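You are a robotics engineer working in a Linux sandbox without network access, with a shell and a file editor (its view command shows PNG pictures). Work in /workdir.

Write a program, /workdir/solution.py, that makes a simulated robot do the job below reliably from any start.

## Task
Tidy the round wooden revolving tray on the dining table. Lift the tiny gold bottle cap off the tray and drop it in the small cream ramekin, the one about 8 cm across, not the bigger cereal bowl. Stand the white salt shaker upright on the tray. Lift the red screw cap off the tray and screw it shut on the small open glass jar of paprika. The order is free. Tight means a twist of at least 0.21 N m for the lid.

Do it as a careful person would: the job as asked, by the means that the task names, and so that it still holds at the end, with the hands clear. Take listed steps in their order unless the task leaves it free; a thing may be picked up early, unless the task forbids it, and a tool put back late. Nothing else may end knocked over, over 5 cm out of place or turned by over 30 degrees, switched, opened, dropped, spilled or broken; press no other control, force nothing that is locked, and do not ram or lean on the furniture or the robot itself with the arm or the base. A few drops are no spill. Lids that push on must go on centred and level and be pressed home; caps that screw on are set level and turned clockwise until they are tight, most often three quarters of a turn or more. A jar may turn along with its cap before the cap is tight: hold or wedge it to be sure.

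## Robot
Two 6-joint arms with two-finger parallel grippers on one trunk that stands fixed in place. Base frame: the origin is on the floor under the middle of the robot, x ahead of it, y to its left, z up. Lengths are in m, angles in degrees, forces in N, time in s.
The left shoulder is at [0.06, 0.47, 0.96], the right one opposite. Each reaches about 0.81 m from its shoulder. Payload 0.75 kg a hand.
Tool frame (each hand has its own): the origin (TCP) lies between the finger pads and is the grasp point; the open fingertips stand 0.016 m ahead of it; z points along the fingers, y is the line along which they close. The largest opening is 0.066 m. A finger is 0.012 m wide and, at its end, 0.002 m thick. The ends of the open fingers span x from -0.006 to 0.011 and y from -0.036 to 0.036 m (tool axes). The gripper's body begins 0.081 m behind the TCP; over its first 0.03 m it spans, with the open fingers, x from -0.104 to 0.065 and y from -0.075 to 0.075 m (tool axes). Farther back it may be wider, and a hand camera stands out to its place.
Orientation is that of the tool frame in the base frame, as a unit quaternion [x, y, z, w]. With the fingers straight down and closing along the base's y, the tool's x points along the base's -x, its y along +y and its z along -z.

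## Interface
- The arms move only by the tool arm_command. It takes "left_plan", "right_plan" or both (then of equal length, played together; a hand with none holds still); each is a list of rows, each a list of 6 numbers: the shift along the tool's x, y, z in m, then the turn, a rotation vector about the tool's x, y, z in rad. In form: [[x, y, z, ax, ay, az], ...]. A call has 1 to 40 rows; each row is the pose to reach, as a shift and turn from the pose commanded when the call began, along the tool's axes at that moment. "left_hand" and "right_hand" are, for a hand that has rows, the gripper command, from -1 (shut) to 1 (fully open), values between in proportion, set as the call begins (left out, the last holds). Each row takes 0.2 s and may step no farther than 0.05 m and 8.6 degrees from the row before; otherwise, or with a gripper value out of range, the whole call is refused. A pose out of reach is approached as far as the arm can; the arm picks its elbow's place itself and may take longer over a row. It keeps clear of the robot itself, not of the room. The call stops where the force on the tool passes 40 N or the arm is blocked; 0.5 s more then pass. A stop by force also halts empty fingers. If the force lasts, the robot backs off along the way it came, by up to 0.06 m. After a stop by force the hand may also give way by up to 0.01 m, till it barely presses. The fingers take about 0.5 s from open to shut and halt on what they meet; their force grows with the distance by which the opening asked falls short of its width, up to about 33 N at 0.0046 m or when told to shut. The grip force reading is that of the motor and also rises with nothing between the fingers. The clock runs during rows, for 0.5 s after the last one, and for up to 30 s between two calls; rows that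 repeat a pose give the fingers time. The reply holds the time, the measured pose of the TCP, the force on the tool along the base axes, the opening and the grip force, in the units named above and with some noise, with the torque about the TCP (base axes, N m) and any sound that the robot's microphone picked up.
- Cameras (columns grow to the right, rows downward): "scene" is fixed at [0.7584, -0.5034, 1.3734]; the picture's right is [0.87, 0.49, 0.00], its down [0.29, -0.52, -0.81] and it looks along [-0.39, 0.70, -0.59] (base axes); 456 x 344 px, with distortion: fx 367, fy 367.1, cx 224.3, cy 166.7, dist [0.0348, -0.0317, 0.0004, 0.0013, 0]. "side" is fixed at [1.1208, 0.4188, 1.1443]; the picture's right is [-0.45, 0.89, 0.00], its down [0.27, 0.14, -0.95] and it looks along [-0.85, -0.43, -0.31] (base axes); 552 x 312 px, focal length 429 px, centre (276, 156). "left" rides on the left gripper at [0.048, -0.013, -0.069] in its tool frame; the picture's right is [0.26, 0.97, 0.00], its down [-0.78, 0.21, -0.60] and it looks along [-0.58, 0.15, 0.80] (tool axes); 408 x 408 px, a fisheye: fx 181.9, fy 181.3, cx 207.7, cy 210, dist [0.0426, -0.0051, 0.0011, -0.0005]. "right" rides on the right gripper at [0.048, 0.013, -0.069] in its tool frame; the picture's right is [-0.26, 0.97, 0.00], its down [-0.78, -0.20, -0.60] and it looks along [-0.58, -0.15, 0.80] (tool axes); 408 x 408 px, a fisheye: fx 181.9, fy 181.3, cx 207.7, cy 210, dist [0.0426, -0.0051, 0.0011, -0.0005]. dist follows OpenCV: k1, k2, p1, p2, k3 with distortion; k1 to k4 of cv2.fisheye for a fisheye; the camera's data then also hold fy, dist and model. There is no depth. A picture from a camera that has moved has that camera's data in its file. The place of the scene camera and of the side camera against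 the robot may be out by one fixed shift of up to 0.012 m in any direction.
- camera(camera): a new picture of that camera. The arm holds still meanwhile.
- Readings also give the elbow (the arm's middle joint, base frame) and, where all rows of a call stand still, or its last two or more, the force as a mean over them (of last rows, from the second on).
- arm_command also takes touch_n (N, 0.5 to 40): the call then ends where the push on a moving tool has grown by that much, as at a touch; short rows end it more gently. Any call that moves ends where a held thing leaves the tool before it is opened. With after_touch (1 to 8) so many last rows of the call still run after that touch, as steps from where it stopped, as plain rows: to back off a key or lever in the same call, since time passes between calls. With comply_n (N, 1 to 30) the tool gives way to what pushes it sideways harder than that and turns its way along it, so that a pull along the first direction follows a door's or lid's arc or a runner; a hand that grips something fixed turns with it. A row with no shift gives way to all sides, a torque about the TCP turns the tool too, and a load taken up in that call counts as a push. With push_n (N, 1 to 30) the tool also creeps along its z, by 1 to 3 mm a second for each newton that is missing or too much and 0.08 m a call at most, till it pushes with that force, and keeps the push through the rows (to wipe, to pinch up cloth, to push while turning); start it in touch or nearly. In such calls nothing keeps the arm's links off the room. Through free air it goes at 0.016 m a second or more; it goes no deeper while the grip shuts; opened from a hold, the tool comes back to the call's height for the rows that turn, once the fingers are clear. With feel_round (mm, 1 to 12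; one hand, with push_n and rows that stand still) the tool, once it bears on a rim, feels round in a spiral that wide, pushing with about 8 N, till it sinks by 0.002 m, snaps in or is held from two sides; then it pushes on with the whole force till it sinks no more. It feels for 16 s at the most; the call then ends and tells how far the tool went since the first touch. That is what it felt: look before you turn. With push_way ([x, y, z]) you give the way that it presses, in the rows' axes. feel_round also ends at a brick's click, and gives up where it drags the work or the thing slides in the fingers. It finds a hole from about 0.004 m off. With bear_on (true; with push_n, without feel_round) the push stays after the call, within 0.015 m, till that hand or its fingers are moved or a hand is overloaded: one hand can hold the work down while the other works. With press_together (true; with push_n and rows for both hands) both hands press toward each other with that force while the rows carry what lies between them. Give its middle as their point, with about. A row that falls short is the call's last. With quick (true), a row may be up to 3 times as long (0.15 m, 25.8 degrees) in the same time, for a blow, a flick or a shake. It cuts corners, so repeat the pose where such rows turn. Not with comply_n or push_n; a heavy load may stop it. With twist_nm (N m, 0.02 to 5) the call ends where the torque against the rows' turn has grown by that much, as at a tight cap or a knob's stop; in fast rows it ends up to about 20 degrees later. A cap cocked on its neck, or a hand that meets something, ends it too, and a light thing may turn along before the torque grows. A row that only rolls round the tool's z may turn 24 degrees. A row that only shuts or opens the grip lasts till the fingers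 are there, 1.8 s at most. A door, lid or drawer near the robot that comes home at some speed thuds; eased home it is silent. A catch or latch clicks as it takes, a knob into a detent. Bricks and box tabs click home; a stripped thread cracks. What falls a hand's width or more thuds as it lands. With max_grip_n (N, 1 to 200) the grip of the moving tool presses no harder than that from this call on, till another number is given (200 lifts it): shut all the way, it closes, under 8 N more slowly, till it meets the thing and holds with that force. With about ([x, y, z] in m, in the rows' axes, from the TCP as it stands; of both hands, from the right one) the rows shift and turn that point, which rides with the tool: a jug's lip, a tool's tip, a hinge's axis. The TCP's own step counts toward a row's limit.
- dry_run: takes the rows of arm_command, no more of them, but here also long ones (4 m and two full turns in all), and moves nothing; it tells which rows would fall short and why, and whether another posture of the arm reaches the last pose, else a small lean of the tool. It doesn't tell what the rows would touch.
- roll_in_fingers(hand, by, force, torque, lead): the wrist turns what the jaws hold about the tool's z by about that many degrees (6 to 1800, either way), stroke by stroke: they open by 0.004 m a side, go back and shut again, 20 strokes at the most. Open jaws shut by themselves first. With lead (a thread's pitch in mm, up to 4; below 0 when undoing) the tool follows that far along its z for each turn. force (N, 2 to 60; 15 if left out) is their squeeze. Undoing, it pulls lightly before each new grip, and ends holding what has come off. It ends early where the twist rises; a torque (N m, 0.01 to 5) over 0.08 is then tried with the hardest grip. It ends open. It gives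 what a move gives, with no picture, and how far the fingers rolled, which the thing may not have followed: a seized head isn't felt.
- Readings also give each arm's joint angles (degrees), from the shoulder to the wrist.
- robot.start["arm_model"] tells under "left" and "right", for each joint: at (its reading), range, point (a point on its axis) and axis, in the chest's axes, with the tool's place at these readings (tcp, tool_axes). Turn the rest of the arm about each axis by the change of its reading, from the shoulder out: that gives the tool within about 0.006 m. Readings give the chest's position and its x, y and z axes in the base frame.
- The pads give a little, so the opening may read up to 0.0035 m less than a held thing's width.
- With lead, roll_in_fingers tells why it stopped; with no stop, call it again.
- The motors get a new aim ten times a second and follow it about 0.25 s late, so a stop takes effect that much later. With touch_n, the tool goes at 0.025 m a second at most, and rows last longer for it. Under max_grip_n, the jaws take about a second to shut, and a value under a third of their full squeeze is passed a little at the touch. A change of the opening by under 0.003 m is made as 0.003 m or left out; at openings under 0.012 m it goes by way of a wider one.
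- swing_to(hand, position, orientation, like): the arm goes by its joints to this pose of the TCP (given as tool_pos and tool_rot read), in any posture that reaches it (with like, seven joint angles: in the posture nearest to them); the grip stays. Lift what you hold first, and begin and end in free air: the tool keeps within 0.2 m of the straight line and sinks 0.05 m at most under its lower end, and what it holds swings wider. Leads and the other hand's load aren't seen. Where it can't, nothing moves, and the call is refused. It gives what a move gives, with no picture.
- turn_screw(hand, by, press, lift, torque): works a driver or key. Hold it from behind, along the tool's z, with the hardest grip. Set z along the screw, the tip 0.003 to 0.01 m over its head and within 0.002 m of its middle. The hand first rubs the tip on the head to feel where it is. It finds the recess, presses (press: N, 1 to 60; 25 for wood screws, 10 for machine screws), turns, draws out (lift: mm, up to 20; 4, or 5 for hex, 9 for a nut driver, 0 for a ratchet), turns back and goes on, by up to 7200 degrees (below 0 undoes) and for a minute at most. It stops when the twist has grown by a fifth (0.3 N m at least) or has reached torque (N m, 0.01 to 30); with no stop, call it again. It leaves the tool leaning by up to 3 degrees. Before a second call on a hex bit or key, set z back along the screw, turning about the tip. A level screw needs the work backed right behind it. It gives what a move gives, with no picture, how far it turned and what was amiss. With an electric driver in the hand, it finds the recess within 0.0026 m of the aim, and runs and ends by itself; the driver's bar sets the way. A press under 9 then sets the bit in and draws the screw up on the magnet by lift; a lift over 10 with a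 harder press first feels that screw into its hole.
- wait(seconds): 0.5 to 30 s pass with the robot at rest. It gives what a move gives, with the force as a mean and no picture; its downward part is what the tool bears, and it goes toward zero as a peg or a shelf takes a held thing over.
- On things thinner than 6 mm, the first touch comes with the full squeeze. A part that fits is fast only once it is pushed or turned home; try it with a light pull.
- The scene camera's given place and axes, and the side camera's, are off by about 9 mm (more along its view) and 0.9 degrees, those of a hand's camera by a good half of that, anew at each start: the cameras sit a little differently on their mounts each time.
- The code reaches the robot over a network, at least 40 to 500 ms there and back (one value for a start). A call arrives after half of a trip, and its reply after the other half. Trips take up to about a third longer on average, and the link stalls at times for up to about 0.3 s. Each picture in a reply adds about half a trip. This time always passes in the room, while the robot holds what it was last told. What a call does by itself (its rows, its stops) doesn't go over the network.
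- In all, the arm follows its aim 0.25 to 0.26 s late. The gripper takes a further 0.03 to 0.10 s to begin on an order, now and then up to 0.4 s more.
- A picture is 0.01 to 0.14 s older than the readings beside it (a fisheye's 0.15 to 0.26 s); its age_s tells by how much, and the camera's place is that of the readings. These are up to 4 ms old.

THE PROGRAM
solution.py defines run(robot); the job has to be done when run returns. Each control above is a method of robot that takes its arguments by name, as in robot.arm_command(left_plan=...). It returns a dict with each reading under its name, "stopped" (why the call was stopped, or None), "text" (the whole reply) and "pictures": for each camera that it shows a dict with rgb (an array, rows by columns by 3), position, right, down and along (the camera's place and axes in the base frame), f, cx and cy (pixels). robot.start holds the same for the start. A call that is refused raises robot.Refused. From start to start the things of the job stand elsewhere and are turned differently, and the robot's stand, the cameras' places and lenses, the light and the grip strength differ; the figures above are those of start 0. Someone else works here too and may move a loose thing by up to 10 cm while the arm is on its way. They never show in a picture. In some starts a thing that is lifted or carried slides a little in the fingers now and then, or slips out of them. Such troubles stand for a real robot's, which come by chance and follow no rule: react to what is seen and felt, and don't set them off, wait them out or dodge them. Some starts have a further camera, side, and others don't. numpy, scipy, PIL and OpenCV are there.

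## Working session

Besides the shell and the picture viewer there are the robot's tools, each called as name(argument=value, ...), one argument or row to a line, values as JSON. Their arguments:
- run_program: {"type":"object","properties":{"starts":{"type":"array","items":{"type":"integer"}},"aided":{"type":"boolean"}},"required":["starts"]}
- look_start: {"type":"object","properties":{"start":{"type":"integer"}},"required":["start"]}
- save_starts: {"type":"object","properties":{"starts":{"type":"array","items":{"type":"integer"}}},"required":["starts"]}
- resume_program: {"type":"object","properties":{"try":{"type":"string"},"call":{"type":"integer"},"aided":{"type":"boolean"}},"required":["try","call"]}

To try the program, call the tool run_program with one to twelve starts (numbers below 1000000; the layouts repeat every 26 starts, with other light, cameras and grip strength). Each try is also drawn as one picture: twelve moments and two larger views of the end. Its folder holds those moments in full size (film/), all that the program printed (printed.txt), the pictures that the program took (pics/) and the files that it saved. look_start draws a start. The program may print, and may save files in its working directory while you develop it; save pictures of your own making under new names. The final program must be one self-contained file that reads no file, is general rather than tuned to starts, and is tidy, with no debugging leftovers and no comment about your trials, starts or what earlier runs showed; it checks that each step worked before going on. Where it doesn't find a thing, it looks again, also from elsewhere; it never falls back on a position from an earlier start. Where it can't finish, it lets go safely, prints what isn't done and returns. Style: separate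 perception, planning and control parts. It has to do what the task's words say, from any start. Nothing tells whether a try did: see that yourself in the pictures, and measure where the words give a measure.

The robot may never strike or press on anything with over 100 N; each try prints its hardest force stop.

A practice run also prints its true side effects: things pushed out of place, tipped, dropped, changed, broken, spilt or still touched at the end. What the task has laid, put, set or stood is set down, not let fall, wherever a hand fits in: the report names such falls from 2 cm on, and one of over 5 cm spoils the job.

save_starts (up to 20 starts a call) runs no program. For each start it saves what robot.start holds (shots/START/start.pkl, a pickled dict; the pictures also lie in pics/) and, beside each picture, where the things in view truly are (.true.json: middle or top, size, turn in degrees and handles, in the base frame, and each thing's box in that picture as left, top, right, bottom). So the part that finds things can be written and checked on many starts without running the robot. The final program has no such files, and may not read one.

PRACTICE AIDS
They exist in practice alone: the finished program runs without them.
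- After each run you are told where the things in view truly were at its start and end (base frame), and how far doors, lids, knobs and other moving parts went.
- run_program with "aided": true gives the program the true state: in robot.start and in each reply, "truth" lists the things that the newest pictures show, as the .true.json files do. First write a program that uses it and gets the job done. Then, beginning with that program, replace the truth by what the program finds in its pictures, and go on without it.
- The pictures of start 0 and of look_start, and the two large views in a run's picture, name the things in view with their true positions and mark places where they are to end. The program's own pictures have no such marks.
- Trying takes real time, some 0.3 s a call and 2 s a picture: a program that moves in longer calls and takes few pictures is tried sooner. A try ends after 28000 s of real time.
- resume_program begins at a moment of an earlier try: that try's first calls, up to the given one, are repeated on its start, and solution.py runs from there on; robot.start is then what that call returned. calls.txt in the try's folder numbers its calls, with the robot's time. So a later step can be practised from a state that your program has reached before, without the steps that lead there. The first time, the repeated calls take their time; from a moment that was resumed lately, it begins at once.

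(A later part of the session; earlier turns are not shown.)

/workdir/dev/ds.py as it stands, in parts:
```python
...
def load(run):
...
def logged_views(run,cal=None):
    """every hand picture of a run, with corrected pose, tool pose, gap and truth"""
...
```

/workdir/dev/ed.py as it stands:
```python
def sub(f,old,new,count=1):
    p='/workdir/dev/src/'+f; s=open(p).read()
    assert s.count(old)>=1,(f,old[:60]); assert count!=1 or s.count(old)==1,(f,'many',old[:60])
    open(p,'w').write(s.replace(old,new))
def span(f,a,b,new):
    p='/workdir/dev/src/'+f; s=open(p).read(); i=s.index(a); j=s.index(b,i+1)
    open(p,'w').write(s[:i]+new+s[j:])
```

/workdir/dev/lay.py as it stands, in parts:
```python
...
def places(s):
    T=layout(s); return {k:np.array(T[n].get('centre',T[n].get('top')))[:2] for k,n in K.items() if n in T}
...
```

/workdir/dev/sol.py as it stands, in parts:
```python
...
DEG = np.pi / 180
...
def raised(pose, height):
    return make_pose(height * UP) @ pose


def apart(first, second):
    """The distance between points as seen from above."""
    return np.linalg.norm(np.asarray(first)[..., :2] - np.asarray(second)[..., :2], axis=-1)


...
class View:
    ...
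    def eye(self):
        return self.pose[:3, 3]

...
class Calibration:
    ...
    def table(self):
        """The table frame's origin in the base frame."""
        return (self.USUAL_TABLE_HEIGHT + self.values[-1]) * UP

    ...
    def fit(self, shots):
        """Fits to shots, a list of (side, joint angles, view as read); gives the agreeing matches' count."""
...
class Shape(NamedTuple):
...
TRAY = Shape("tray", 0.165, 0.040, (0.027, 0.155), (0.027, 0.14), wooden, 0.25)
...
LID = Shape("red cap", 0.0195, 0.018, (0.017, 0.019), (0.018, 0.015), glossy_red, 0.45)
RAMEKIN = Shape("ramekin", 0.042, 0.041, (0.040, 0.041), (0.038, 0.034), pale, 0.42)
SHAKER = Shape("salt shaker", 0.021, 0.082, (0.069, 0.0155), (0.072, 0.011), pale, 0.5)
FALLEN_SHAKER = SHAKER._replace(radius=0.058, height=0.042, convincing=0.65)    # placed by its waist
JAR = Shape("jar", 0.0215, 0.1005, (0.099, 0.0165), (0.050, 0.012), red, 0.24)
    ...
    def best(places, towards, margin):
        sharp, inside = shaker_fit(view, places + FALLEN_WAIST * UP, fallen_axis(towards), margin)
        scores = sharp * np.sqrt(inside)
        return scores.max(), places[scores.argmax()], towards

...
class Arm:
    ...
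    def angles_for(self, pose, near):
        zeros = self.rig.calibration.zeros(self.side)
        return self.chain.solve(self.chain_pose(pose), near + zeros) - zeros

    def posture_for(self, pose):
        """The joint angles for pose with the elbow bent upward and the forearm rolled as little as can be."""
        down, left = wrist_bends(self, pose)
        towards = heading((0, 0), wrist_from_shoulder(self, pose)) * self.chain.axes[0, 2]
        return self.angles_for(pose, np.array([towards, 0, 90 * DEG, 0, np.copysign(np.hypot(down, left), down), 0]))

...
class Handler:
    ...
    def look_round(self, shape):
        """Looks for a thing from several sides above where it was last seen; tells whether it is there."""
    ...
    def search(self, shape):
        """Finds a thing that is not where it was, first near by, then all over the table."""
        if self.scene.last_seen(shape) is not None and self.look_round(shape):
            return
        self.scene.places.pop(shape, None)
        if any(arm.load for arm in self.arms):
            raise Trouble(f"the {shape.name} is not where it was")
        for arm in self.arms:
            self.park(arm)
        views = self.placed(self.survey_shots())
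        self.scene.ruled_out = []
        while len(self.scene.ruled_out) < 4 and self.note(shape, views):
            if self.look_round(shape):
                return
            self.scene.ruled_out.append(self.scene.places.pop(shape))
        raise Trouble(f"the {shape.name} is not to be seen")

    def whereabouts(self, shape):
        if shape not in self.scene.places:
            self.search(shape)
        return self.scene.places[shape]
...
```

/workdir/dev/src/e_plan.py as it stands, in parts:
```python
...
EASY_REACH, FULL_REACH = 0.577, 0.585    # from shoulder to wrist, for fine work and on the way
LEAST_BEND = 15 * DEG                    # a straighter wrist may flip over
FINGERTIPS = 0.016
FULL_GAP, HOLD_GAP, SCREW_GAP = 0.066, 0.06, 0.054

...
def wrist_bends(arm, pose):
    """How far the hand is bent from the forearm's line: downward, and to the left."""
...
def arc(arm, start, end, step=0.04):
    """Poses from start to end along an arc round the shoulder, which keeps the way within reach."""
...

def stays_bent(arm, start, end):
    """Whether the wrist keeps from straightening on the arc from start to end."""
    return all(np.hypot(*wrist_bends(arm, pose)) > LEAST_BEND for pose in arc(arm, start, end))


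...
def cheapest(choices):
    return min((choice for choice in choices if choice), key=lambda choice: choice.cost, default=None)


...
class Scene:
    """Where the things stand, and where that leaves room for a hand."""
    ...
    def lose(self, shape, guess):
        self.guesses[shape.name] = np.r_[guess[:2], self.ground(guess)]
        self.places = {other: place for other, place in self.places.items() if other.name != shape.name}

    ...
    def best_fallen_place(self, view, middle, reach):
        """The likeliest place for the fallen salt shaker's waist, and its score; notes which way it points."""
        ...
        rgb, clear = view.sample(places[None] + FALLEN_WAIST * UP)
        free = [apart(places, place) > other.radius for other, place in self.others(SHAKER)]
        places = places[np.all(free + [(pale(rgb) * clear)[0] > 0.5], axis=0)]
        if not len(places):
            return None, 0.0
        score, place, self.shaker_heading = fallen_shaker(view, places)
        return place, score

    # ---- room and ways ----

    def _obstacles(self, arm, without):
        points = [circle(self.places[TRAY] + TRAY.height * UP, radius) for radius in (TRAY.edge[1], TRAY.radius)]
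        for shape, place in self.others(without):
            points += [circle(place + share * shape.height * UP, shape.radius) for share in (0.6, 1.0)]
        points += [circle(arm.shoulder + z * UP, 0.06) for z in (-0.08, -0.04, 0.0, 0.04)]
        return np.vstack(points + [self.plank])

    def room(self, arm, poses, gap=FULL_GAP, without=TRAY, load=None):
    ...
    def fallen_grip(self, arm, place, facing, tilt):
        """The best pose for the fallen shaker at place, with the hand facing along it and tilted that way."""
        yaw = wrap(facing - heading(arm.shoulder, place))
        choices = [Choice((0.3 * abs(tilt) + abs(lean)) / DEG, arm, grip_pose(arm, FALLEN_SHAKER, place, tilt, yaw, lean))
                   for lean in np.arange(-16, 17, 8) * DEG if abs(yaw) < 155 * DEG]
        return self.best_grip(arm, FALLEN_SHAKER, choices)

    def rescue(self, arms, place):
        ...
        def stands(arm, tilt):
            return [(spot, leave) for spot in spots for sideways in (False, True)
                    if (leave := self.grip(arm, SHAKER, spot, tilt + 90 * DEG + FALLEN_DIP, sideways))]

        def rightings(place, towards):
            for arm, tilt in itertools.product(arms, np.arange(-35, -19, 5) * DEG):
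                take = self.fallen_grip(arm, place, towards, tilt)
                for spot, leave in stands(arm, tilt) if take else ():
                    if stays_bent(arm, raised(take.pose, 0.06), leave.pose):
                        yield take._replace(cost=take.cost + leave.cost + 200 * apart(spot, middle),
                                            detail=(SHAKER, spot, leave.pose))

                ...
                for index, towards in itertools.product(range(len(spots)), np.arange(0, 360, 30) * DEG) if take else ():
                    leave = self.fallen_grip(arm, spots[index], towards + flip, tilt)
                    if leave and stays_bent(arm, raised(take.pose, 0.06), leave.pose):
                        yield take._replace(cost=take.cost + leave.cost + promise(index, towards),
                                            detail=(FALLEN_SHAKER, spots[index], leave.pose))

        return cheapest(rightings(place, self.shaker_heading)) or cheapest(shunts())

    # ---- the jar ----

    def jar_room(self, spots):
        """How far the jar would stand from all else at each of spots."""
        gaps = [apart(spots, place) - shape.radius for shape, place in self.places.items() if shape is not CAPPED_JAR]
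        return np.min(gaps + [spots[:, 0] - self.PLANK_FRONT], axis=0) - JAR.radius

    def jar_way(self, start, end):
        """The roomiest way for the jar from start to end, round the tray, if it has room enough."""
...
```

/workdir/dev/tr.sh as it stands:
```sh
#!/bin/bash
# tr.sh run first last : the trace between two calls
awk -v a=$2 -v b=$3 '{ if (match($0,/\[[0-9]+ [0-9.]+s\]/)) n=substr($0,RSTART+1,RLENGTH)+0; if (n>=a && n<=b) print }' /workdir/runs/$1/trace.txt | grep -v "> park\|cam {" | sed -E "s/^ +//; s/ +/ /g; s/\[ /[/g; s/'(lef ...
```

```bash
cd /workdir; dev/tr.sh 036_start175 150 180 200 | head -60; python3 - <<'E'
import pickle
L=pickle.load(open('/workdir/runs/036_start175/log.pkl','rb'))['log']
for i in range(166,182):
    n,kw,r=L[i]
    print(i,n,r.get('right_joint angles'),[ (k[:200],v) for k,v in r.items() if 'reach' in k])
print(L[174][2]['text'])
print(L[0][2]['arm_model']['right']['range'])
E
```

```text
[150 223.9s] arm3 r p[309.4 -470.7 331.4] t1 y0 l0 F[8 1 2] T0.00 g65.7 
> stand_shaker()
> look_round(tray)
[151 227.2s] arm13 r p[449.5 -159.2 198.7] t-0 y-0 l-0 F[-16 -13 -5] T0.04 g65.7 
= best_place(tray) -> ([450. -160. 0.] 0.478) err [0. 0.]
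= look_round -> True
> right_shaker()
> search(salt shaker)
> look_round(salt shaker)
[153 230.6s] arm12 r p[471.1 -491.9 195.9] t-1 y-0 l0 F[18 0 2] T-0.02 g65.7 
[154 231.8s] arm3 r p[466.2 -509.1 198. ] t-0 y-0 l0 F[17 -1 2] T-0.11 g65.7 
= best_place(salt shaker) -> ([452.2 -473.9 0. ] 0.413) err [-17.8 20.1]
= best_fallen_place([466.2 -510.9 0. ] 0.160) -> ([467.2 -509.9 0. ] 0.674)
= look_round -> True
> pick(salt shaker)
> approach(salt shaker)
= rescue([467.2 -509.9 0. ]) -> Choice(91 right t-20 y-72)
[156 235.7s] arm12 r p[468.6 -511.9 195.9] t-20 y-72 l-0 F[18 -4 1] T0.02 g65.7 
[157 237.7s] arm7 r p[469. -513.2 117.6] t-20 y-72 l0 F[4 -1 5] T-0.01 g65.7 
= best_place(salt shaker) -> ([463.2 -475.9 0. ] 0.564) err [-6.8 18.1]
= best_fallen_place([467.2 -509.9 0. ] 0.125) -> ([467.2 -511.9 0. ] 0.713)
= rescue([467.2 -511.9 0. ]) -> Choice(91 right t-20 y-72)
[159 239.9s] arm3 r p[467.3 -514.1 116.9] t-20 y-72 l-0 F[-1 2 1] T-0.00 g65.7 
[160 241.3s] arm4 r p[468.3 -514.2 97.2] t-20 y-72 l-0 F[4 -1 7] T0.01 g65.7 
= best_place(salt shaker) -> ([463.2 -477.9 0. ] 0.591) err [-6.8 16.1]
= best_fallen_place([467.2 -511.9 0. ] 0.125) -> ([467.2 -510.9 0. ] 0.750)
= approach -> Choice(91 right t-20 y-72)
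> straddle_tall(right salt shaker P[467.8 -514. 25.5])
[162 242.9s] arm2 {h: 0.45} r p[468.4 -514.6 96.4] t-20 y-72 l0 F[4 -1 5] T-0.00 g47.7 
[163 244.1s] arm3 r p[469.5 -526.1 83.6] t-20 y-70 l-0 F[-13 3 5] T-0.08 g47.7 
> stays(salt shaker)
= stays -> True
[165 245.4s] arm3 r p[469.7 -520.7 63.8] t-20 y-71 l-0 F[3 -2 6] T-0.03 g47.7 
> stays(salt shaker)
= stays -> True
[167 246.8s] arm3 r p[468.3 -516.8 45.9] t-20 y-71 l-0 F[4 -2 6] T-0.01 g47.7 
> stays(salt shaker)
= stays -> True
[169 248.2s] arm3 r p[468.2 -514.7 34. ] t-20 y-72 l-0 F[3 -2 5] T-0.02 g47.7 
[170 249.4s] arm3 r p[466.9 -512.6 26.1] t-20 y-72 l-0 F[4 -3 5] T-0.01 g47.7 
[171 251.1s] arm2 {h: -1.0} r p[467. -512.8 25.6] t-20 y-72 l0 F[-2 -1 6] T0.03 g30.1 
= pick -> Choice(91 right t-20 y-72)
> bring(right P[448.7 -161.4 85.5])
[172 252.9s] arm5 r p[466.5 -512.7 79.2] t-20 y-72 l0 F[-2 0 -9] T0.04 g30.1 
[173 256.0s] arm12 r p[495.5 -367.6 121. ] t22 y-36 l0 F[15 6 -3] T-0.05 g30.1 
[174 258.9s] arm14 r p[467.4 -214.3 105.2] t60 y-2 l-2 F[4 2 6] T-0.01 g30.1 [('right hand out of reach, approached as far as the arm can', 'row 11 (row 11: joint 4, 6 at its end (1 is at the shoulder
TROUBLE in bring(right P[448.7 -161.4 85.5]): a move was stopped (right hand out of reach, approached as far as the arm can)
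> let_go()
> set_down(right [450. -160. 27.])
> bring(right P[448.7 -161.4 85.5])
[175 260.2s] arm3 r p[466.9 -214.2 108.6] t60 y-2 l-2 F[7 5 -13] T0.02 g30.1 
[176 261.2s] arm7 r p[464.6 -212.7 108.1] t60 y-2 l-2 F[6 4 1] T-0.04 g30.1 [('right hand out of reach, approached as far as the arm can', 'row 2 (row 2: joint 4, 6 at its end (1 is at the shoulder); 
TROUBLE in bring(right P[448.7 -161.4 85.5]): a move was stopped (right hand out of reach, approached as far as the arm can)
> let_go()
> set_down(right [450. -160. 27.])
> bring(right P[448.7 -161.4 85.5])
[177 262.2s] arm6 r p[463.4 -210.7 108.9] t60 y-2 l-2 F[3 1 4] T0.03 g30.1 [('right hand out of reach, approached as far as the arm can', 'row 2 (row 2: joint 4, 6 at its end (1 is at the shoulder); s
TROUBLE in bring(right P[448.7 -161.4 85.5]): a move was stopped (right hand out of reach, approached as far as the arm can)
> let_go()
> set_down(right [450. -160. 27.])
166 camera None []
167 arm_command [-13.9, 32.6, 0.0, 98.5, 17.8, 58.5, 52.4] []
168 camera None []
169 arm_command [-13.7, 34.0, 0.0, 98.8, 18.2, 56.8, 52.0] []
170 arm_command [-13.4, 34.8, 0.0, 99.2, 18.5, 55.6, 51.6] []
171 arm_command [-13.5, 34.8, 0.0, 99.4, 18.7, 55.4, 51.2] []
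172 arm_command [-13.4, 28.2, 0.0, 98.5, 17.1, 62.4, 54.2] []
173 arm_command [20.7, 16.8, 0.0, 108.4, -25.0, 38.7, 58.9] []
174 arm_command [34.9, 21.3, 0.0, 130.3, -175.5, 30.5, 175.3] [('right hand out of reach, approached as far as the arm can', 'row 11 (row 11: joint 4, 6 at its end (1 is at the shoulder); short by 0.018 m and 8.0 degrees)')]
175 arm_command [35.0, 20.6, 0.0, 130.4, -175.4, 29.8, 175.2] []
176 arm_command [35.3, 20.6, 0.0, 130.7, -175.6, 30.4, 175.5] [('right hand out of reach, approached as far as the arm can', 'row 2 (row 2: joint 4, 6 at its end (1 is at the shoulder); short by 0.011 m and 5.0 degrees)')]
177 arm_command [35.6, 20.6, 0.0, 130.8, -175.2, 30.8, 175.5] [('right hand out of reach, approached as far as the arm can', 'row 2 (row 2: joint 4, 6 at its end (1 is at the shoulder); short by 0.012 m and 6.0 degrees)')]
178 arm_command [36.0, 20.7, 0.0, 130.9, -174.9, 31.1, 174.9] [('right hand out of reach, approached as far as the arm can', 'row 2 (row 2: joint 4, 6 at its end (1 is at the shoulder); short by 0.011 m and 6.0 degrees)')]
179 arm_command [36.5, 17.7, 0.0, 121.6, -157.5, 1.8, 156.6] [('right hand out of reach, approached as far as the arm can', "row 5 (row 5: the arm can't take that pose from this posture; short by 0.005 m and 4.0 degrees)")]
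180 arm_command [36.7, 17.7, 0.0, 121.5, -152.4, 1.8, 151.4] [('right hand out of reach, approached as far as the arm can', "row 2 (row 2: the arm can't take that pose from this posture; short by 0.006 m and 6.0 degrees)")]
181 arm_command [36.8, 17.6, 0.0, 121.5, -151.4, 1.7, 149.9] [('right hand out of reach, approached as far as the arm can', "row 2 (row 2: the arm can't take that pose from this posture; short by 0.006 m and 6.0 degrees)")]
time: 258.9
left_tool_pos: [0.3048, 0.465, 1.0806]
left_tool_rot: [0.002, 0.999, -0.04, 0.008]
left_force: [0.4, 0.3, 0.4]
left_torque: [0.01, 0.01, -0.03]
left_finger_gap: 0.066
left_grasp_force: 0.1
left_joint angles: [-2.7, -22.0, 0.0, 108.4, 4.7, 93.0, -2.6]
left_elbow: [0.003, 0.467, 1.2599]
right_tool_pos: [0.4563, -0.2028, 0.8508]
right_tool_rot: [-0.258, 0.832, 0.128, 0.474]
right_force: [4.4, 2.5, 6.0]
right_torque: [-0.26, 0.43, -0.05]
right_finger_gap: 0.0301
right_grasp_force: 28.7
right_joint angles: [34.9, 21.3, 0.0, 130.3, -175.5, 30.5, 175.3]
right_elbow: [0.1951, -0.3761, 1.218]
right hand out of reach, approached as far as the arm can: row 11 (row 11: joint 4, 6 at its end (1 is at the shoulder); short by 0.018 m and 8.0 degrees)
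right joints allow a turn about the tool's z of: [0.0, -350.0]
chest position: [-0.0, -0.0001, 0.9601]
chest axes: [[1.0, 0.0, 0.0], [0.0, 1.0, 0.0], [0.0, 0.0, 1.0]]
[[-175.0, 175.0], [-104.0, 70.0], [0.0, 0.0], [2.0, 178.0], [-175.0, 175.0], [-105.0, 126.0], [-175.0, 175.0]]
```

```bash
cd /workdir; grep -n "TROUBLE" runs/036_start176/trace.txt | head -5;  dev/tr.sh 036_start176 296 312 170 | head -60; python3 - <<'E'
import pickle
L=pickle.load(open('/workdir/runs/036_start176/log.pkl','rb'))['log']
for i in range(300,314):
    n,kw,r=L[i]
    print(i,n,r.get('left_joint angles'),[ (v) for k,v in r.items() if 'reach' in k])
E
```

```text
211:   TROUBLE in look_round(salt shaker): the salt shaker has fallen over
473:   TROUBLE in look_round(salt shaker): the salt shaker has fallen over
528:  TROUBLE in bring(left P[491.3 152.9  85.5]): a move was stopped (left hand out of reach, approached as far as the arm can)
533:  TROUBLE in bring(left P[491.3 152.9  85.5]): a move was stopped (left hand out of reach, approached as far as the arm can)
538:  TROUBLE in bring(left P[491.3 152.9  85.5]): a move was stopped (left hand out of reach, approached as far as the arm can)
[296 451.3s] arm2 {h: 0.45} l p[369.6 116.3 122. ] t-20 y-110 l-0 F[1 -2 5] T-0.01 g47.6 
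[297 452.5s] arm3 l p[358.3 112. 110.7] t-20 y-109 l-0 F[2 -2 6] T0.02 g47.6 
> stays(salt shaker)
= stays -> True
[299 453.9s] arm3 l p[362.2 111.3 90.4] t-20 y-109 l0 F[1 -4 5] T0.05 g47.6 
> stays(salt shaker)
= stays -> True
[301 455.3s] arm3 l p[366. 113. 72.8] t-20 y-109 l0 F[2 -3 6] T0.01 g47.6 
> stays(salt shaker)
= stays -> True
[303 456.7s] arm3 l p[369. 114.1 59.9] t-20 y-110 l-0 F[1 -3 6] T0.03 g47.6 
[304 457.9s] arm3 l p[370.6 114. 52.5] t-20 y-110 l0 F[2 -4 5] T0.07 g47.6 
[305 459.1s] arm2 {h: -1.0} l p[370.6 114.2 52.1] t-20 y-110 l0 F[-4 6 5] T-0.04 g29.4 
= pick -> Choice(94 left t-20 y-110)
> bring(left P[491.3 152.9 85.5])
[306 461.0s] arm6 l p[371.1 114.6 119.8] t-20 y-110 l-0 F[-1 2 -10] T0.01 g29.4 
[307 465.8s] arm24 l p[480.1 149.7 107.3] t63 y-5 l0 F[4 -2 5] T-0.02 g29.7 [('left hand out of reach, approached as far as the arm can', 'row 21 (row 21: joint 6 at its 
TROUBLE in bring(left P[491.3 152.9 85.5]): a move was stopped (left hand out of reach, approached as far as the arm can)
> let_go()
> set_down(left [493. 152. 27.])
> bring(left P[491.3 152.9 85.5])
[308 466.9s] arm5 l p[481. 150.4 106.4] t63 y-4 l-0 F[4 -2 6] T-0.04 g29.7 [('left hand out of reach, approached as far as the arm can', 'row 2 (row 2: joint 6 at its end
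TROUBLE in bring(left P[491.3 152.9 85.5]): a move was stopped (left hand out of reach, approached as far as the arm can)
> let_go()
> set_down(left [493. 152. 27.])
> bring(left P[491.3 152.9 85.5])
[309 468.1s] arm5 l p[481.4 151.4 103.8] t63 y-4 l-0 F[1 0 6] T-0.02 g29.7 [('left hand out of reach, approached as far as the arm can', 'row 2 (row 2: joint 6 at its end
TROUBLE in bring(left P[491.3 152.9 85.5]): a move was stopped (left hand out of reach, approached as far as the arm can)
> let_go()
> set_down(left [493. 152. 27.])
> bring(left P[491.3 152.9 85.5])
[310 469.3s] arm3 l p[482.3 151.1 111.8] t64 y-4 l-0 F[11 -6 -10] T-0.03 g29.7 
[311 470.3s] arm5 l p[481.8 150.8 111.9] t64 y-4 l-1 F[0 -2 2] T0.05 g29.7 [('left hand out of reach, approached as far as the arm can', 'row 2 (row 2: joint 6 at its end
TROUBLE in bring(left P[491.3 152.9 85.5]): a move was stopped (left hand out of reach, approached as far as the arm can)
> stand_shaker()
> look_round(tray)
[312 471.8s] arm12 l p[484.3 154.4 114.8] t48 y-2 l-1 F[1 2 -9] T0.02 g29.7 [('left hand out of reach, approached as far as the arm can', "row 4 (row 4: the arm can't tak
TROUBLE in look_round(tray): a move was stopped (left hand out of reach, approached as far as the arm can)
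> let_go()
> set_down(left [493. 152. 27.])
> bring(left P[491.3 152.9 85.5])
300 camera None []
301 arm_command [57.7, 31.5, 0.0, 94.1, -25.1, 53.2, -88.4] []
302 camera None []
303 arm_command [57.3, 33.1, 0.0, 94.2, -25.6, 51.6, -87.8] []
304 arm_command [57.1, 33.9, 0.0, 94.4, -25.9, 50.4, -87.6] []
305 arm_command [57.1, 34.0, 0.0, 94.4, -25.9, 50.4, -87.8] []
306 arm_command [56.9, 27.2, 0.0, 91.1, -22.5, 60.0, -93.4] []
307 arm_command [34.9, 27.0, 0.0, 120.5, 167.4, 31.3, -175.0] ['row 21 (row 21: joint 6 at its end (1 is at the shoulder); short by 0.003 m and 4.0 degrees)']
308 arm_command [35.0, 27.3, 0.0, 120.6, 168.8, 31.9, -175.5] ['row 2 (row 2: joint 6 at its end (1 is at the shoulder); short by 0.002 m and 6.0 degrees)']
309 arm_command [35.0, 27.6, 0.0, 120.6, 169.3, 32.0, -175.6] ['row 2 (row 2: joint 6 at its end (1 is at the shoulder); short by 0.002 m and 6.0 degrees)']
310 arm_command [35.0, 26.5, 0.0, 120.6, 169.3, 31.3, -175.4] []
311 arm_command [35.0, 26.5, 0.0, 120.7, 169.0, 31.4, -175.0] ['row 2 (row 2: joint 6 at its end (1 is at the shoulder); short by 0.007 m and 5.0 degrees)']
312 arm_command [35.5, 22.8, 0.0, 113.1, 140.5, 5.2, -144.8] ["row 4 (row 4: the arm can't take that pose from this posture; short by 0.003 m and 5.0 degrees)"]
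313 arm_command [36.2, 22.8, 0.0, 113.8, 171.1, 9.0, -174.0] ['row 2 (row 2: joint 6 at its end (1 is at the shoulder); short by 0.002 m and 4.0 degrees)']
```

```bash
cd /workdir; cat runs/036_start179/printed.txt | head; n=$(grep -n "stand_shaker" runs/036_start179/trace.txt | head -1 | cut -d: -f1); sed -n "$n,+75p" runs/036_start179/trace.txt | grep -v "arm[0-9]" | cut -c1-150; cat dev/rescuetest.py
```

```text
[138] laid [0.662, 0.041, 0.768] 95 h-21
[188] T: the salt shaker is not to be seen
[237] T: the salt shaker is not to be seen
[287] T: the salt shaker is not to be seen
[337] T: the salt shaker is not to be seen
[387] T: the salt shaker is not to be seen
[436] T: the salt shaker is not to be seen
[487] T: the salt shaker is not to be seen
[536] T: the salt shaker is not to be seen
Not done: shaker, because the salt shaker is not to be seen.
> stand_shaker()
 > look_round(tray)
    [139 238.9s] cam {'camera': 'left'}   
  = best_place(tray) -> ([474. 167.   0.] 0.437) err [-2.  7.]
 = look_round -> True
 > fetch(salt shaker 72)
  > search(salt shaker)
   > look_round(salt shaker)
      [143 248.4s] cam {'camera': 'right'}   
    = best_place(salt shaker) -> ([616.   34.5   0. ] 0.307) err [-46.   -6.5]
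    = best_fallen_place([527.  -68.5   0. ] 0.160) -> ([670.   30.5   0. ] 0.596)
      [147 254.7s] cam {'camera': 'right'}   
    = best_place(salt shaker) -> ([636.  -10.5   0. ] 0.306) err [-26.  -51.5]
    = best_fallen_place([527.  -68.5   0. ] 0.160) -> ([668.   35.5   0. ] 0.532)
      [149 259.4s] cam {'camera': 'right'}   
    = best_place(salt shaker) -> ([614.   42.5   0. ] 0.356) err [-48.    1.5]
    = best_fallen_place([527.  -68.5   0. ] 0.160) -> ([669.   29.5   0. ] 0.597)
   = look_round -> False
   > survey_shots()
      [153 268.1s] cam {'camera': 'left'}   
      [154 268.1s] cam {'camera': 'right'}   
      [156 272.0s] cam {'camera': 'left'}   
      [157 272.0s] cam {'camera': 'right'}   
      [159 276.6s] cam {'camera': 'left'}   
      [160 276.6s] cam {'camera': 'right'}   
      [162 279.8s] cam {'camera': 'left'}   
      [163 279.8s] cam {'camera': 'right'}   
      [165 283.6s] cam {'camera': 'left'}   
      [166 283.6s] cam {'camera': 'right'}   
      [168 287.4s] cam {'camera': 'left'}   
      [169 287.4s] cam {'camera': 'right'}   
      [171 291.4s] cam {'camera': 'left'}   
      [172 291.4s] cam {'camera': 'right'}   
      [174 296.0s] cam {'camera': 'left'}   
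      [175 296.0s] cam {'camera': 'right'}   
      [177 300.4s] cam {'camera': 'left'}   
      [178 300.4s] cam {'camera': 'right'}   
      [180 305.4s] cam {'camera': 'left'}   
      [182 307.9s] cam {'camera': 'left'}   
      [185 316.7s] cam {'camera': 'right'}   
      [187 319.2s] cam {'camera': 'right'}   
   = survey_shots -> .
   = best_place(salt shaker) -> ([ 820. -184.    0.] 0.168) err [ 158. -225.]
  TROUBLE in search(salt shaker): the salt shaker is not to be seen
> let_go()
> stand_shaker()
 > look_round(tray)
    [190 330.4s] cam {'camera': 'left'}   
  = best_place(tray) -> ([475. 167.   0.] 0.416) err [-1.  7.]
 = look_round -> True
from plantest import *
rng=np.random.default_rng(int(sys.argv[1])); res=[]
for k in range(int(sys.argv[2])):
    s=rng.integers(26); j=job_for(s); S=j.scene; T=S.places[TRAY]; sh=S.places.pop(SHAKER)
    del S.places[LID]; del S.places[CAP]; S.places[CAPPED_JAR]=S.places.pop(JAR)
    while True:
        p=sh+unit(T-sh)*rng.uniform(0.02,0.16)+np.r_[rng.normal(0,0.04,2),0]; h=rng.uniform(-np.pi,np.pi)
        ends=np.array([p-0.058*spokes(np.array(h)),p+0.02*spokes(np.array(h))]); dd=apart(ends,T)
        if (dd.min()>0.185 or dd.max()<0.135): break
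    p[2]=S.ground(p); o=[]; t=time.time()
    head='%2d p%s rim%.0f h%4.0f L%.2f R%.2f'%(s,(p*1000).round(),1000*apart(p,T)-165,h/DEG,*[apart(p,a.shoulder) for a in j.arms])
    for step in range(4):
        S.put(FALLEN_SHAKER,p); S.shaker_heading=h; c=S.rescue(j.arms,p)
        if not c: o.append('NONE'); break
        shape,goal,pose=c.detail; a=stance(c.arm,c.pose)/DEG; b=stance(c.arm,pose)/DEG
        o.append('%s t%.0f y%.0f l%.0f -> t%.0f y%.0f l%.0f c%.0f o%.0f'%(c.arm.side[0],*a[3:],*b[3:],c.cost,1000*apart(goal,T)))
        if shape is SHAKER: break
        ax=(pose@inverse(c.pose))[:3,:3]@spokes(np.array(h)); h=np.arctan2(ax[1],ax[0]); p=goal
    print(head,' | '.join(o),'%.0fs'%(time.time()-t))
```

```bash
cd /workdir; cat dev/ed.py; cat > /tmp/e1.py <<'E'
from ed import *
sub('e_plan.py','''def stays_bent(arm, start, end):
    """Whether the wrist keeps from straightening on the arc from start to end."""
    return all(np.hypot(*wrist_bends(arm, pose)) > LEAST_BEND for pose in arc(arm, start, end))
''','''def wrist_allows(arm, start, end):
    """Whether the wrist neither straightens nor rolls too far on the arc from start to end."""
    angles = arm.posture_for(start)
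    for pose in arc(arm, start, end):
        angles = arm.angles_for(pose, angles)
        if abs(angles[4]) < LEAST_BEND or max(abs(angles[3]), abs(angles[5])) > MOST_ROLL:
            return False
    return True
''')
sub('e_plan.py','''LEAST_BEND = 15 * DEG                    # a straighter wrist may flip over
''','''LEAST_BEND = 15 * DEG                    # a straighter wrist may flip over
MOST_ROLL = 160 * DEG                    # of the forearm and of the hand
''')
span('e_plan.py','''        def rightings(place, towards):''','''    # ---- the jar ----''','''        def best(choices):
            return next((choice for choice in sorted(choices, key=lambda choice: choice.cost)
                         if wrist_allows(choice.arm, raised(choice.pose, 0.06), choice.detail[2])), None)

        def rightings(place, towards):
            for arm, tilt in itertools.product(arms, np.arange(-35, -19, 5) * DEG):
                take = self.fallen_grip(arm, place, towards, tilt)
                for spot, leave in stands(arm, tilt) if take else ():
                    yield take._replace(cost=take.cost + leave.cost + 200 * apart(spot, middle),
                                        detail=(SHAKER, spot, leave.pose))

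        @functools.cache
        def promise(index, towards):
            nearest = min(apart(spots[index], arm.shoulder) for arm in arms)
            return 100 * nearest + (0 if best(rightings(spots[index], towards)) else 200)

        def shunts():
            for arm, flip, tilt in itertools.product(arms, (0, np.pi), np.arange(-30, 56, 10) * DEG):
                takes = {skew: self.fallen_grip(arm, place, self.shaker_heading + flip + skew * DEG, tilt)
                         for skew in (0, -15, 15)}
                take = cheapest(take._replace(cost=take.cost + 2 * abs(skew)) for skew, take in takes.items() if take)
                for index, towards in itertools.product(range(len(spots)), np.arange(0, 360, 30) * DEG) if take else ():
                    leave = self.fallen_grip(arm, spots[index], towards + flip, tilt)
                    if leave:
                        yield take._replace(cost=take.cost + leave.cost + promise(index, towards),
                                            detail=(FALLEN_SHAKER, spots[index], leave.pose))

        return best(rightings(place, self.shaker_heading)) or best(shunts())

''')
E
PYTHONPATH=/workdir/dev:$PYTHONPATH python3 /tmp/e1.py; dev/build.sh; grep -n -A6 "return best(rightings" dev/src/e_plan.py; cd dev; nproc; for s in 1 2 3 4; do (timeout 500 python3 rescuetest.py $s 12 > /tmp/rt$s.txt 2>&1 &) ; done; sleep 240; cat /tmp/rt?.txt | cut -c1-170
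```

```text
def sub(f,old,new,count=1):
    p='/workdir/dev/src/'+f; s=open(p).read()
    assert s.count(old)>=1,(f,old[:60]); assert count!=1 or s.count(old)==1,(f,'many',old[:60])
    open(p,'w').write(s.replace(old,new))
def span(f,a,b,new):
    p='/workdir/dev/src/'+f; s=open(p).read(); i=s.index(a); j=s.index(b,i+1)
    open(p,'w').write(s[:i]+new+s[j:])
493:        return best(rightings(place, self.shaker_heading)) or best(shunts())
494-
495-    # ---- the jar ----
496-
497-    def jar_room(self, spots):
498-        """How far the jar would stand from all else at each of spots."""
499-        gaps = [apart(spots, place) - shape.radius for shape, place in self.places.items() if shape is not CAPPED_JAR]
2
```

```bash
sleep 120; cat /tmp/rt?.txt | cut -c1-170; pgrep -fa rescuetest
```

```text
21 p[498. -68.   0.] rim145 h  36 L0.69 R0.59 NONE 0s
 6 p[ 430. -323.   27.] rim-77 h -81 L0.88 R0.40 r t0 y-103 l0 -> t0 y23 l0 c39 o80 | r t-35 y23 l0 -> t60 y15 l0 c93 o57 145s
 5 p[576. -43.  27.] rim-71 h   4 L0.73 R0.67 r t40 y-36 l0 -> t40 y11 l0 c85 o80 | l t-35 y103 l-8 -> t60 y-40 l0 c80 o0 3s
17 p[617. -44.  27.] rim-70 h  34 L0.76 R0.70 r t40 y-4 l-0 -> t40 y11 l0 c87 o80 | l t-35 y103 l-8 -> t60 y-40 l0 c80 o0 2s
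12 p[549.  89.  27.] rim-111 h 119 L0.62 R0.74 l t20 y-24 l0 -> t20 y-137 l0 c63 o80 | l t-30 y42 l-8 -> t65 y15 l0 c93 o0 67s
22 p[ 585. -104.    0.] rim112 h  37 L0.78 R0.64 r t30 y3 l0 -> t30 y-22 l16 c92 o80 | l t-30 y73 l-16 -> t65 y15 l0 c109 o40 2s
 4 p[ 646. -194.    0.] rim129 h -18 L0.89 R0.65 r t40 y-43 l0 -> t40 y-24 l0 c80 o80 | l t-25 y73 l-8 -> t70 y15 l0 c96 o0 3s
 2 p[526.  27.  27.] rim-56 h   2 L0.64 R0.68 l t-30 y-134 l0 -> t-30 y-137 l0 c69 o80 | l t-30 y42 l0 -> t65 y15 l0 c85 o0 63s
14 p[ 692. -135.    0.] rim39 h-165 L0.87 R0.72 NONE 0s
25 p[566. -68.   0.] rim44 h-175 L0.74 R0.65 r t-20 y146 l-16 -> t75 y15 l0 c134 o0 0s
 0 p[612. -62.  27.] rim-45 h-127 L0.77 R0.69 r t40 y17 l0 -> t40 y10 l0 c109 o80 | l t-20 y-76 l16 -> t75 y40 l0 c149 o40 2s
 7 p[ 591. -103.    0.] rim90 h  41 L0.78 R0.65 r t40 y6 l8 -> t40 y1 l0 c81 o80 | l t-35 y102 l0 -> t60 y15 l0 c81 o0 2s
9718 timeout 500 python3 rescuetest.py 1 12
9724 timeout 500 python3 rescuetest.py 3 12
9727 timeout 500 python3 rescuetest.py 4 12
```

```bash
cd /workdir/dev; pkill -f rescuetest; cat ds.py; cat /tmp/rt[134].txt | cut -c1-150 | head -40
```

```text
import pickle,glob,sys,numpy as np,cv2
sys.path.insert(0,'/workdir/dev')
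from sol import *
np.set_printoptions(precision=2,suppress=True,linewidth=200)
def mk(d):
    v=View.__new__(View); v.__dict__.update(d); return v
def prep(v,gap=0.066):
    v.clear=np.ones(v.rgb.shape[:2],np.uint8); v.hide_hand(v.tool,gap,False)
def load(run):
    D=pickle.load(open(f'/workdir/runs/{run}/log.pkl','rb')); st=D['log'][0][2]
    chest=np.array(st['chest position']); cal=Calibration({s:Chain(st['arm_model'][s],chest) for s in SIDES}); cal.values=D['values']
    sv=[]
    for s,q,d in D['shots']:
        v=mk(dict(d)); v.pose=cal.camera_pose(s,q,v.pose); v.side=s; v.tool=cal.tool_pose(s,q); prep(v); sv.append(v)
    cu=[]
    for n,s,p,d,t in D.get('views',[]):
        v=mk(d); v.side=s; v.tool=p; v.name=n; v.truth=t; prep(v); cu.append(v)
    return dict(cal=cal,survey=sv,close=cu,truth=D.get('truth0'),start=st,D=D)
RUNS=sorted(r.split('/')[-1] for r in glob.glob('/workdir/runs/018_*') if '.' not in r.split('/')[-1])
def logged_views(run,cal=None):
    """every hand picture of a run, with corrected pose, tool pose, gap and truth"""
    D=pickle.load(open(f'/workdir/runs/{run}/log.pkl','rb')); st=dict(D['log'][0][2]); chest=np.array(st['chest position'])
    cal=Calibration({s:Chain(st['arm_model'][s],chest) for s in SIDES}); cal.values=D['values']; out=[]; T={}
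    for i,(n,kw,r) in enumerate(D['log']):
        st.update(r); x=dict(D.get('extra',[])).get(i,{})
        if 'level' in x: cal.level_errors=x['level']; cal.length_errors={s:x[s] for s in SIDES}
        for t in r.get('truth') or []: T[t['name']]=t
        if n=='camera' and kw['camera'] in SIDES:
            s=kw['camera']; ch=cal.chains[s]; q=ch.blend(make_pose(st[s+'_tool_pos'],Rotation.from_quat(st[s+'_tool_rot']).as_matrix()),np.array(st[s+'_joint angles'])[ch.index]*DEG)
            v=View(r['pictures'][s]); v.pose=cal.camera_pose(s,q,v.pose); v.tool=cal.tool_pose(s,q); v.gap=st[s+'_finger_gap']; v.hide_hand(v.tool,v.gap,v.gap<0.042); v.call=i; v.side=s; v.truth=dict(T); out.append(v)
    return out
```

```bash
cd /workdir/dev; cat > /tmp/t1.py <<'E'
from ds import *
import time
V=logged_views('036_start179'); D=pickle.load(open('/workdir/runs/036_start179/log.pkl','rb'))
sc=Scene()
for sh in (TRAY,RAMEKIN,JAR,LID):
    if sh.name in D['places']: sc.places[sh]=D['places'][sh.name]
print(sc.places.keys().__len__())
for v in V:
    if 153<=v.call<=187:
        t=time.time(); p,s=sc.best_fallen_place(v,v.eye,0.25)
        print(v.call,v.side,v.eye.round(2),None if p is None else (p*1000).round(),round(s,2),'%.1fs'%(time.time()-t))
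print(V[-1].truth['salt shaker'])
E
PYTHONPATH=/workdir/dev:$PYTHONPATH python3 /tmp/t1.py
```

```text
4
153 left [0.25 0.3  0.34] [487. 375.   0.] 0.47 0.6s
154 right [ 0.26 -0.3   0.33] [276. -82.   0.] 0.49 1.3s
156 left [0.33 0.2  0.29] [309.  49.   0.] 0.45 0.3s
157 right [ 0.33 -0.2   0.29] [ 190. -211.    0.] 0.47 0.8s
159 left [0.38 0.15 0.34] [194. 160.   0.] 0.47 0.5s
160 right [ 0.39 -0.15  0.33] [ 450. -399.    0.] 0.45 1.2s
162 left [0.48 0.26 0.31] [668.  31.   0.] 0.72 0.4s
163 right [ 0.49 -0.26  0.3 ] [ 471. -449.    0.] 0.55 0.9s
165 left [0.56 0.35 0.32] [448. 416.   0.] 0.41 0.2s
166 right [ 0.56 -0.35  0.32] [ 465. -408.    0.] 0.39 0.6s
168 left [0.48 0.42 0.37] [306. 356.   0.] 0.39 0.3s
169 right [ 0.49 -0.42  0.36] [ 598. -603.    0.] 0.44 0.9s
171 left [0.39 0.3  0.4 ] [187. 389.   0.] 0.44 0.4s
172 right [ 0.4  -0.31  0.4 ] [ 180. -253.    0.] 0.43 1.4s
174 left [0.29 0.44 0.38] [470. 345.   0.] 0.44 0.7s
175 right [ 0.29 -0.44  0.37] [ 192. -434.    0.] 0.45 1.3s
177 left [0.26 0.45 0.41] [414. 401.   0.] 0.39 1.0s
178 right [ 0.27 -0.46  0.4 ] [ 190. -443.    0.] 0.46 1.6s
180 left [0.39 0.12 0.25] [386. -29.   0.] 0.46 0.2s
182 left [0.28 0.05 0.28] [ 369. -105.    0.] 0.48 0.6s
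185 right [ 0.4  -0.11  0.25] [656.  64.   0.] 0.44 0.2s
187 right [ 0.29 -0.05  0.28] [241.  78.   0.] 0.51 0.6s
{'name': 'salt shaker', 'centre': [0.662, 0.041, 0.768], 'size': [0.042, 0.042, 0.082], 'yaw': 31.0, 'tilt': 95, 'foot_top_z': [0.735, 0.801]}
```

```bash
cd /workdir; cat > /tmp/e2.py <<'E'
from ed import *
sub('e_plan.py','''    # ---- room and ways ----
''','''    def fallen_hints(self, views):
        """The few likeliest places for the fallen salt shaker in pictures from all over the table."""
        found = sorted((self.best_fallen_place(view, view.eye, 0.25) for view in views), key=lambda fit: -fit[1])
        return [place for place, score in found[:3] if score > 0.8 * FALLEN_SHAKER.convincing]

    # ---- room and ways ----
''')
sub('g_job.py','''            self.scene.ruled_out.append(self.scene.places.pop(shape))
''','''            self.scene.ruled_out.append(self.scene.places.pop(shape))
        for place in self.scene.fallen_hints(views) if shape.name == SHAKER.name else ():
            self.scene.lose(shape, place)
            if self.look_round(shape):
                return
''')
E
PYTHONPATH=/workdir/dev:$PYTHONPATH python3 /tmp/e2.py; dev/build.sh; awk 'length>120 {print FILENAME": "FNR": "length}' dev/src/*.py; python3 -m pyflakes dev/sol.py 2>&1 | head; cat solution.py
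```

```text
dev/src/d_find.py: 131: 125
dev/src/d_find.py: 133: 121
dev/src/d_find.py: 144: 123
dev/src/e_plan.py: 164: 121
dev/src/e_plan.py: 389: 127
dev/src/e_plan.py: 393: 121
dev/src/e_plan.py: 453: 122
dev/src/e_plan.py: 464: 123
dev/src/e_plan.py: 573: 123
python3.13: No module named pyflakes
import sys; sys.path.insert(0,'/workdir/dev')
from exp4 import run
```

run_program(
  starts=[175,176,180,181],
  aided=true,
)

```text
start 175: the program ran to its end; ended at 574 s after 328 calls; force stops 0; side effects: none; picture: runs/037_start175/film.png
truly, at the start (base frame, m): bottle cap middle [0.534, -0.175, 0.78], turned -52.0 degrees; ramekin middle [0.572, 0.074, 0.77], turned 168.0 degrees; salt shaker middle [0.432, -0.359, 0.791], turned -30.0 degrees; middle of the revolving tray top [0.45, -0.16, 0.777], turned 0.0 degrees; spice jar middle [0.426, 0.036, 0.8], turned -63.0 degrees; lid middle [0.4, -0.09, 0.786], turned 0.0 degrees; revolving tray top middle [0.45, -0.16, 0.772], turned to -0.0 degrees (shut 0.0, open 360.0); sugar tin lid middle [0.7, -0.45, 0.831], turned 0.0 degrees; sugar tin middle [0.7, -0.45, 0.787], turned 0.0 degrees; mug middle [0.413, -0.696, 0.796], turned -160.0 degrees
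truly, at the end (base frame, m): bottle cap middle [0.574, 0.074, 0.759], turned -66.0 degrees; ramekin middle [0.572, 0.074, 0.77], turned 168.0 degrees; salt shaker middle [0.461, -0.153, 0.818], turned 99.0 degrees; middle of the revolving tray top [0.45, -0.16, 0.777], turned -2.0 degrees; spice jar middle [0.426, 0.036, 0.8], turned -63.0 degrees; mug middle [0.413, -0.696, 0.796], turned -160.0 degrees
truly, parts that move: revolving tray top turns from 0 (shut) to 360 (open) degrees: -0 at the start, -2.1 to 1.4 on the way, -1.8 at the end
[146] laid [0.472, -0.491, 0.768] 95 h-81
[149] T: the salt shaker has fallen over
[227] -> True [0.462, -0.154, 0.818] 0
[247] laid [0.452, -0.166, 0.795] 95 h-13
[251] T: the salt shaker has fallen over
[327] -> True [0.461, -0.153, 0.818] 0
calls 329 pics 71 time 574

start 176: the program ran to its end; ended at 514 s after 312 calls; force stops 0; side effects: none; picture: runs/037_start176/film.png
truly, at the start (base frame, m): bottle cap middle [0.563, 0.156, 0.78], turned 89.0 degrees; ramekin middle [0.334, 0.419, 0.77], turned -90.0 degrees; salt shaker middle [0.548, -0.122, 0.791], turned 38.0 degrees; middle of the revolving tray top [0.488, 0.148, 0.777], turned 45.0 degrees; spice jar middle [0.226, 0.32, 0.8], turned -18.0 degrees; lid middle [0.403, 0.163, 0.786], turned 45.0 degrees; revolving tray top middle [0.488, 0.148, 0.772], turned to -0.0 degrees (shut 0.0, open 360.0); blue dish cloth middle [0.621, 0.438, 0.751], its own corners [[0.843, 0.448, 0.751], [0.619, 0.652, 0.752], [0.41, 0.432, 0.751], [0.633, 0.228, 0.751]], 100% lying open
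truly, at the end (base frame, m): bottle cap middle [0.34, 0.418, 0.759], turned 108.0 degrees; ramekin middle [0.334, 0.419, 0.77], turned -90.0 degrees; salt shaker middle [0.5, 0.148, 0.818], turned 77.0 degrees; middle of the revolving tray top [0.488, 0.148, 0.777], turned 39.0 degrees; spice jar middle [0.226, 0.32, 0.8], turned -18.0 degrees; lid middle [0.3, 0.299, 0.759], turned 96.0 degrees
truly, parts that move: revolving tray top turns from 0 (shut) to 360 (open) degrees: -0 at the start, -5.6 to -0 on the way, -5.6 at the end
[137] laid [0.614, -0.129, 0.768] 95 h-33
[142] T: the salt shaker has fallen over
[214] -> True [0.501, 0.145, 0.818] 0
[234] laid [0.361, 0.154, 0.795] 95 h-149
[238] T: the salt shaker has fallen over
[311] -> True [0.5, 0.148, 0.818] 0
calls 313 pics 71 time 514

start 180: the program ran to its end; ended at 369 s after 260 calls; force stops 0; side effects: none; picture: runs/037_start180/film.png
truly, at the start (base frame, m): bottle cap middle [0.518, 0.068, 0.78], turned 57.0 degrees; ramekin middle [0.343, 0.428, 0.77], turned -136.0 degrees; salt shaker middle [0.588, -0.079, 0.791], turned -83.0 degrees; middle of the revolving tray top [0.47, 0.167, 0.777], turned 45.0 degrees; spice jar middle [0.268, 0.18, 0.8], turned 154.0 degrees; lid middle [0.385, 0.181, 0.786], turned 45.0 degrees; revolving tray top middle [0.47, 0.167, 0.772], turned to -0.0 degrees (shut 0.0, open 360.0)
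truly, at the end (base frame, m): bottle cap middle [0.345, 0.428, 0.759], turned 96.0 degrees; ramekin middle [0.343, 0.428, 0.77], turned -136.0 degrees; salt shaker middle [0.519, 0.17, 0.818], turned -73.0 degrees; middle of the revolving tray top [0.47, 0.167, 0.777], turned 47.0 degrees; spice jar middle [0.268, 0.18, 0.8], turned 154.0 degrees; lid middle [0.272, 0.26, 0.759], turned 30.0 degrees
truly, parts that move: revolving tray top turns from 0 (shut) to 360 (open) degrees: -0 at the start, -0 to 3.9 on the way, 2.3 at the end
[57] T: the bottle cap is no longer between the fingers
[159] laid [0.594, -0.071, 0.791] 0 h121
[193] -> True [0.449, 0.134, 0.818] 0
[214] laid [0.353, 0.215, 0.795] 95 h71
[219] T: the salt shaker has fallen over
[259] -> True [0.519, 0.17, 0.818] 0
calls 261 pics 60 time 369

start 181: the program ran to its end; ended at 383 s after 205 calls; force stops 0; side effects: salt shaker tipped; picture: runs/037_start181/film.png
truly, at the start (base frame, m): bottle cap middle [0.508, 0.139, 0.78], turned -19.0 degrees; ramekin middle [0.296, 0.351, 0.77], turned -37.0 degrees; salt shaker middle [0.615, -0.161, 0.791], turned 124.0 degrees; middle of the revolving tray top [0.504, 0.132, 0.777], turned 45.0 degrees; spice jar middle [0.287, 0.156, 0.8], turned 146.0 degrees; lid middle [0.419, 0.146, 0.786], turned 45.0 degrees; revolving tray top middle [0.504, 0.132, 0.772], turned to -0.0 degrees (shut 0.0, open 360.0); blue dish cloth middle [0.621, 0.438, 0.751], its own corners [[0.843, 0.448, 0.751], [0.619, 0.652, 0.752], [0.41, 0.432, 0.751], [0.633, 0.228, 0.751]], 100% lying open
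truly, at the end (base frame, m): bottle cap middle [0.296, 0.351, 0.759], turned -5.0 degrees; ramekin middle [0.296, 0.351, 0.77], turned -37.0 degrees; salt shaker middle [0.662, -0.116, 0.768], turned 15.0 degrees; middle of the revolving tray top [0.504, 0.132, 0.777], turned 49.0 degrees; spice jar middle [0.287, 0.156, 0.8], turned 146.0 degrees; lid middle [0.257, 0.224, 0.759], turned 39.0 degrees
truly, parts that move: revolving tray top turns from 0 (shut) to 360 (open) degrees: -0 at the start, -0 to 4.5 on the way, 3.5 at the end
[139] laid [0.662, -0.116, 0.768] 95 h88
[144] T: the salt shaker has fallen over
[152] T: no hand gets at the salt shaker
[163] T: the salt shaker has fallen over
[171] T: no hand gets at the salt shaker
[179] T: the salt shaker has fallen over
[187] T: no hand gets at the salt shaker
[195] T: the salt shaker has fallen over
[203] T: no hand gets at the salt shaker
Not done: shaker, because no hand gets at the salt shaker.
[206] -> False [0.662, -0.116, 0.768] 95
calls 206 pics 52 time 383
```

```bash
cd /workdir; awk 'length>120 {print FILENAME": "FNR": "$0}' dev/src/*.py; cat > /tmp/unused.py <<'E'
import ast,re,collections
s=open('/workdir/dev/sol.py').read(); t=ast.parse(s)
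names=set()
for n in ast.walk(t):
    if isinstance(n,(ast.FunctionDef,ast.ClassDef)): names.add(n.name)
    if isinstance(n,ast.Name) and isinstance(n.ctx,ast.Store): names.add(n.id)
    if isinstance(n,ast.Attribute) and isinstance(n.ctx,ast.Store): names.add(n.attr)
    if isinstance(n,ast.arg): names.add(n.arg)
for k in sorted(names):
    if len(re.findall(r'\b'+k+r'\b',s))<2: print('unused',k)
for n in ast.walk(t):
    if isinstance(n,ast.FunctionDef):
        used={x.id for x in ast.walk(n) if isinstance(x,ast.Name) and isinstance(x.ctx,ast.Load)}
        for a in n.args.args:
            if a.arg not in used and a.arg not in('self','cls'): print('arg',n.name,a.arg)
        for x in ast.walk(n):
            if isinstance(x,ast.Name) and isinstance(x.ctx,ast.Store) and x.id not in used and x.id!='_': print('var',n.name,x.id)
E
python3 /tmp/unused.py
```

```text
dev/src/d_find.py: 131:     outline = np.vstack([flank[0] + flank[1], flank[0] - flank[1], 0.008 * axis + 0.016 * head, 0.018 * foot - WAIST * axis])
dev/src/d_find.py: 133:     (inner, seen), (outer, clear) = (view.sample(waists[:, None] + outline + way * outward) for way in (-margin, margin))
dev/src/d_find.py: 144:     """The score, the waist's place and the head's direction of the likeliest fallen salt shaker at about one of places."""
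dev/src/e_plan.py: 164:     return np.min([np.linalg.norm(local - np.clip(local, *box), axis=-1).min(1) for box in hand_boxes(arm, gap)], axis=0)
dev/src/e_plan.py: 389:         return self.best_grip(arm, shape, [Choice((tilt + 0.05 * abs(yaw)) / DEG, arm, grip_pose(arm, shape, place, tilt, yaw))
dev/src/e_plan.py: 393:         """The best grip from which a thing can be left upright at one of goals, the detail; earlier goals are better."""
dev/src/e_plan.py: 453:         choices = [Choice((0.3 * abs(tilt) + abs(lean)) / DEG, arm, grip_pose(arm, FALLEN_SHAKER, place, tilt, yaw, lean))
dev/src/e_plan.py: 464:         spots = [spot for spot in spots if all(apart(spot, at) > 0.07 + other.radius for other, at in self.others(SHAKER))]
dev/src/e_plan.py: 573:         riders = [(place, 0.035 + max(shape.radius, shape.height / 2)) for shape, place in self.places.items() if place[2]]
unused run
```

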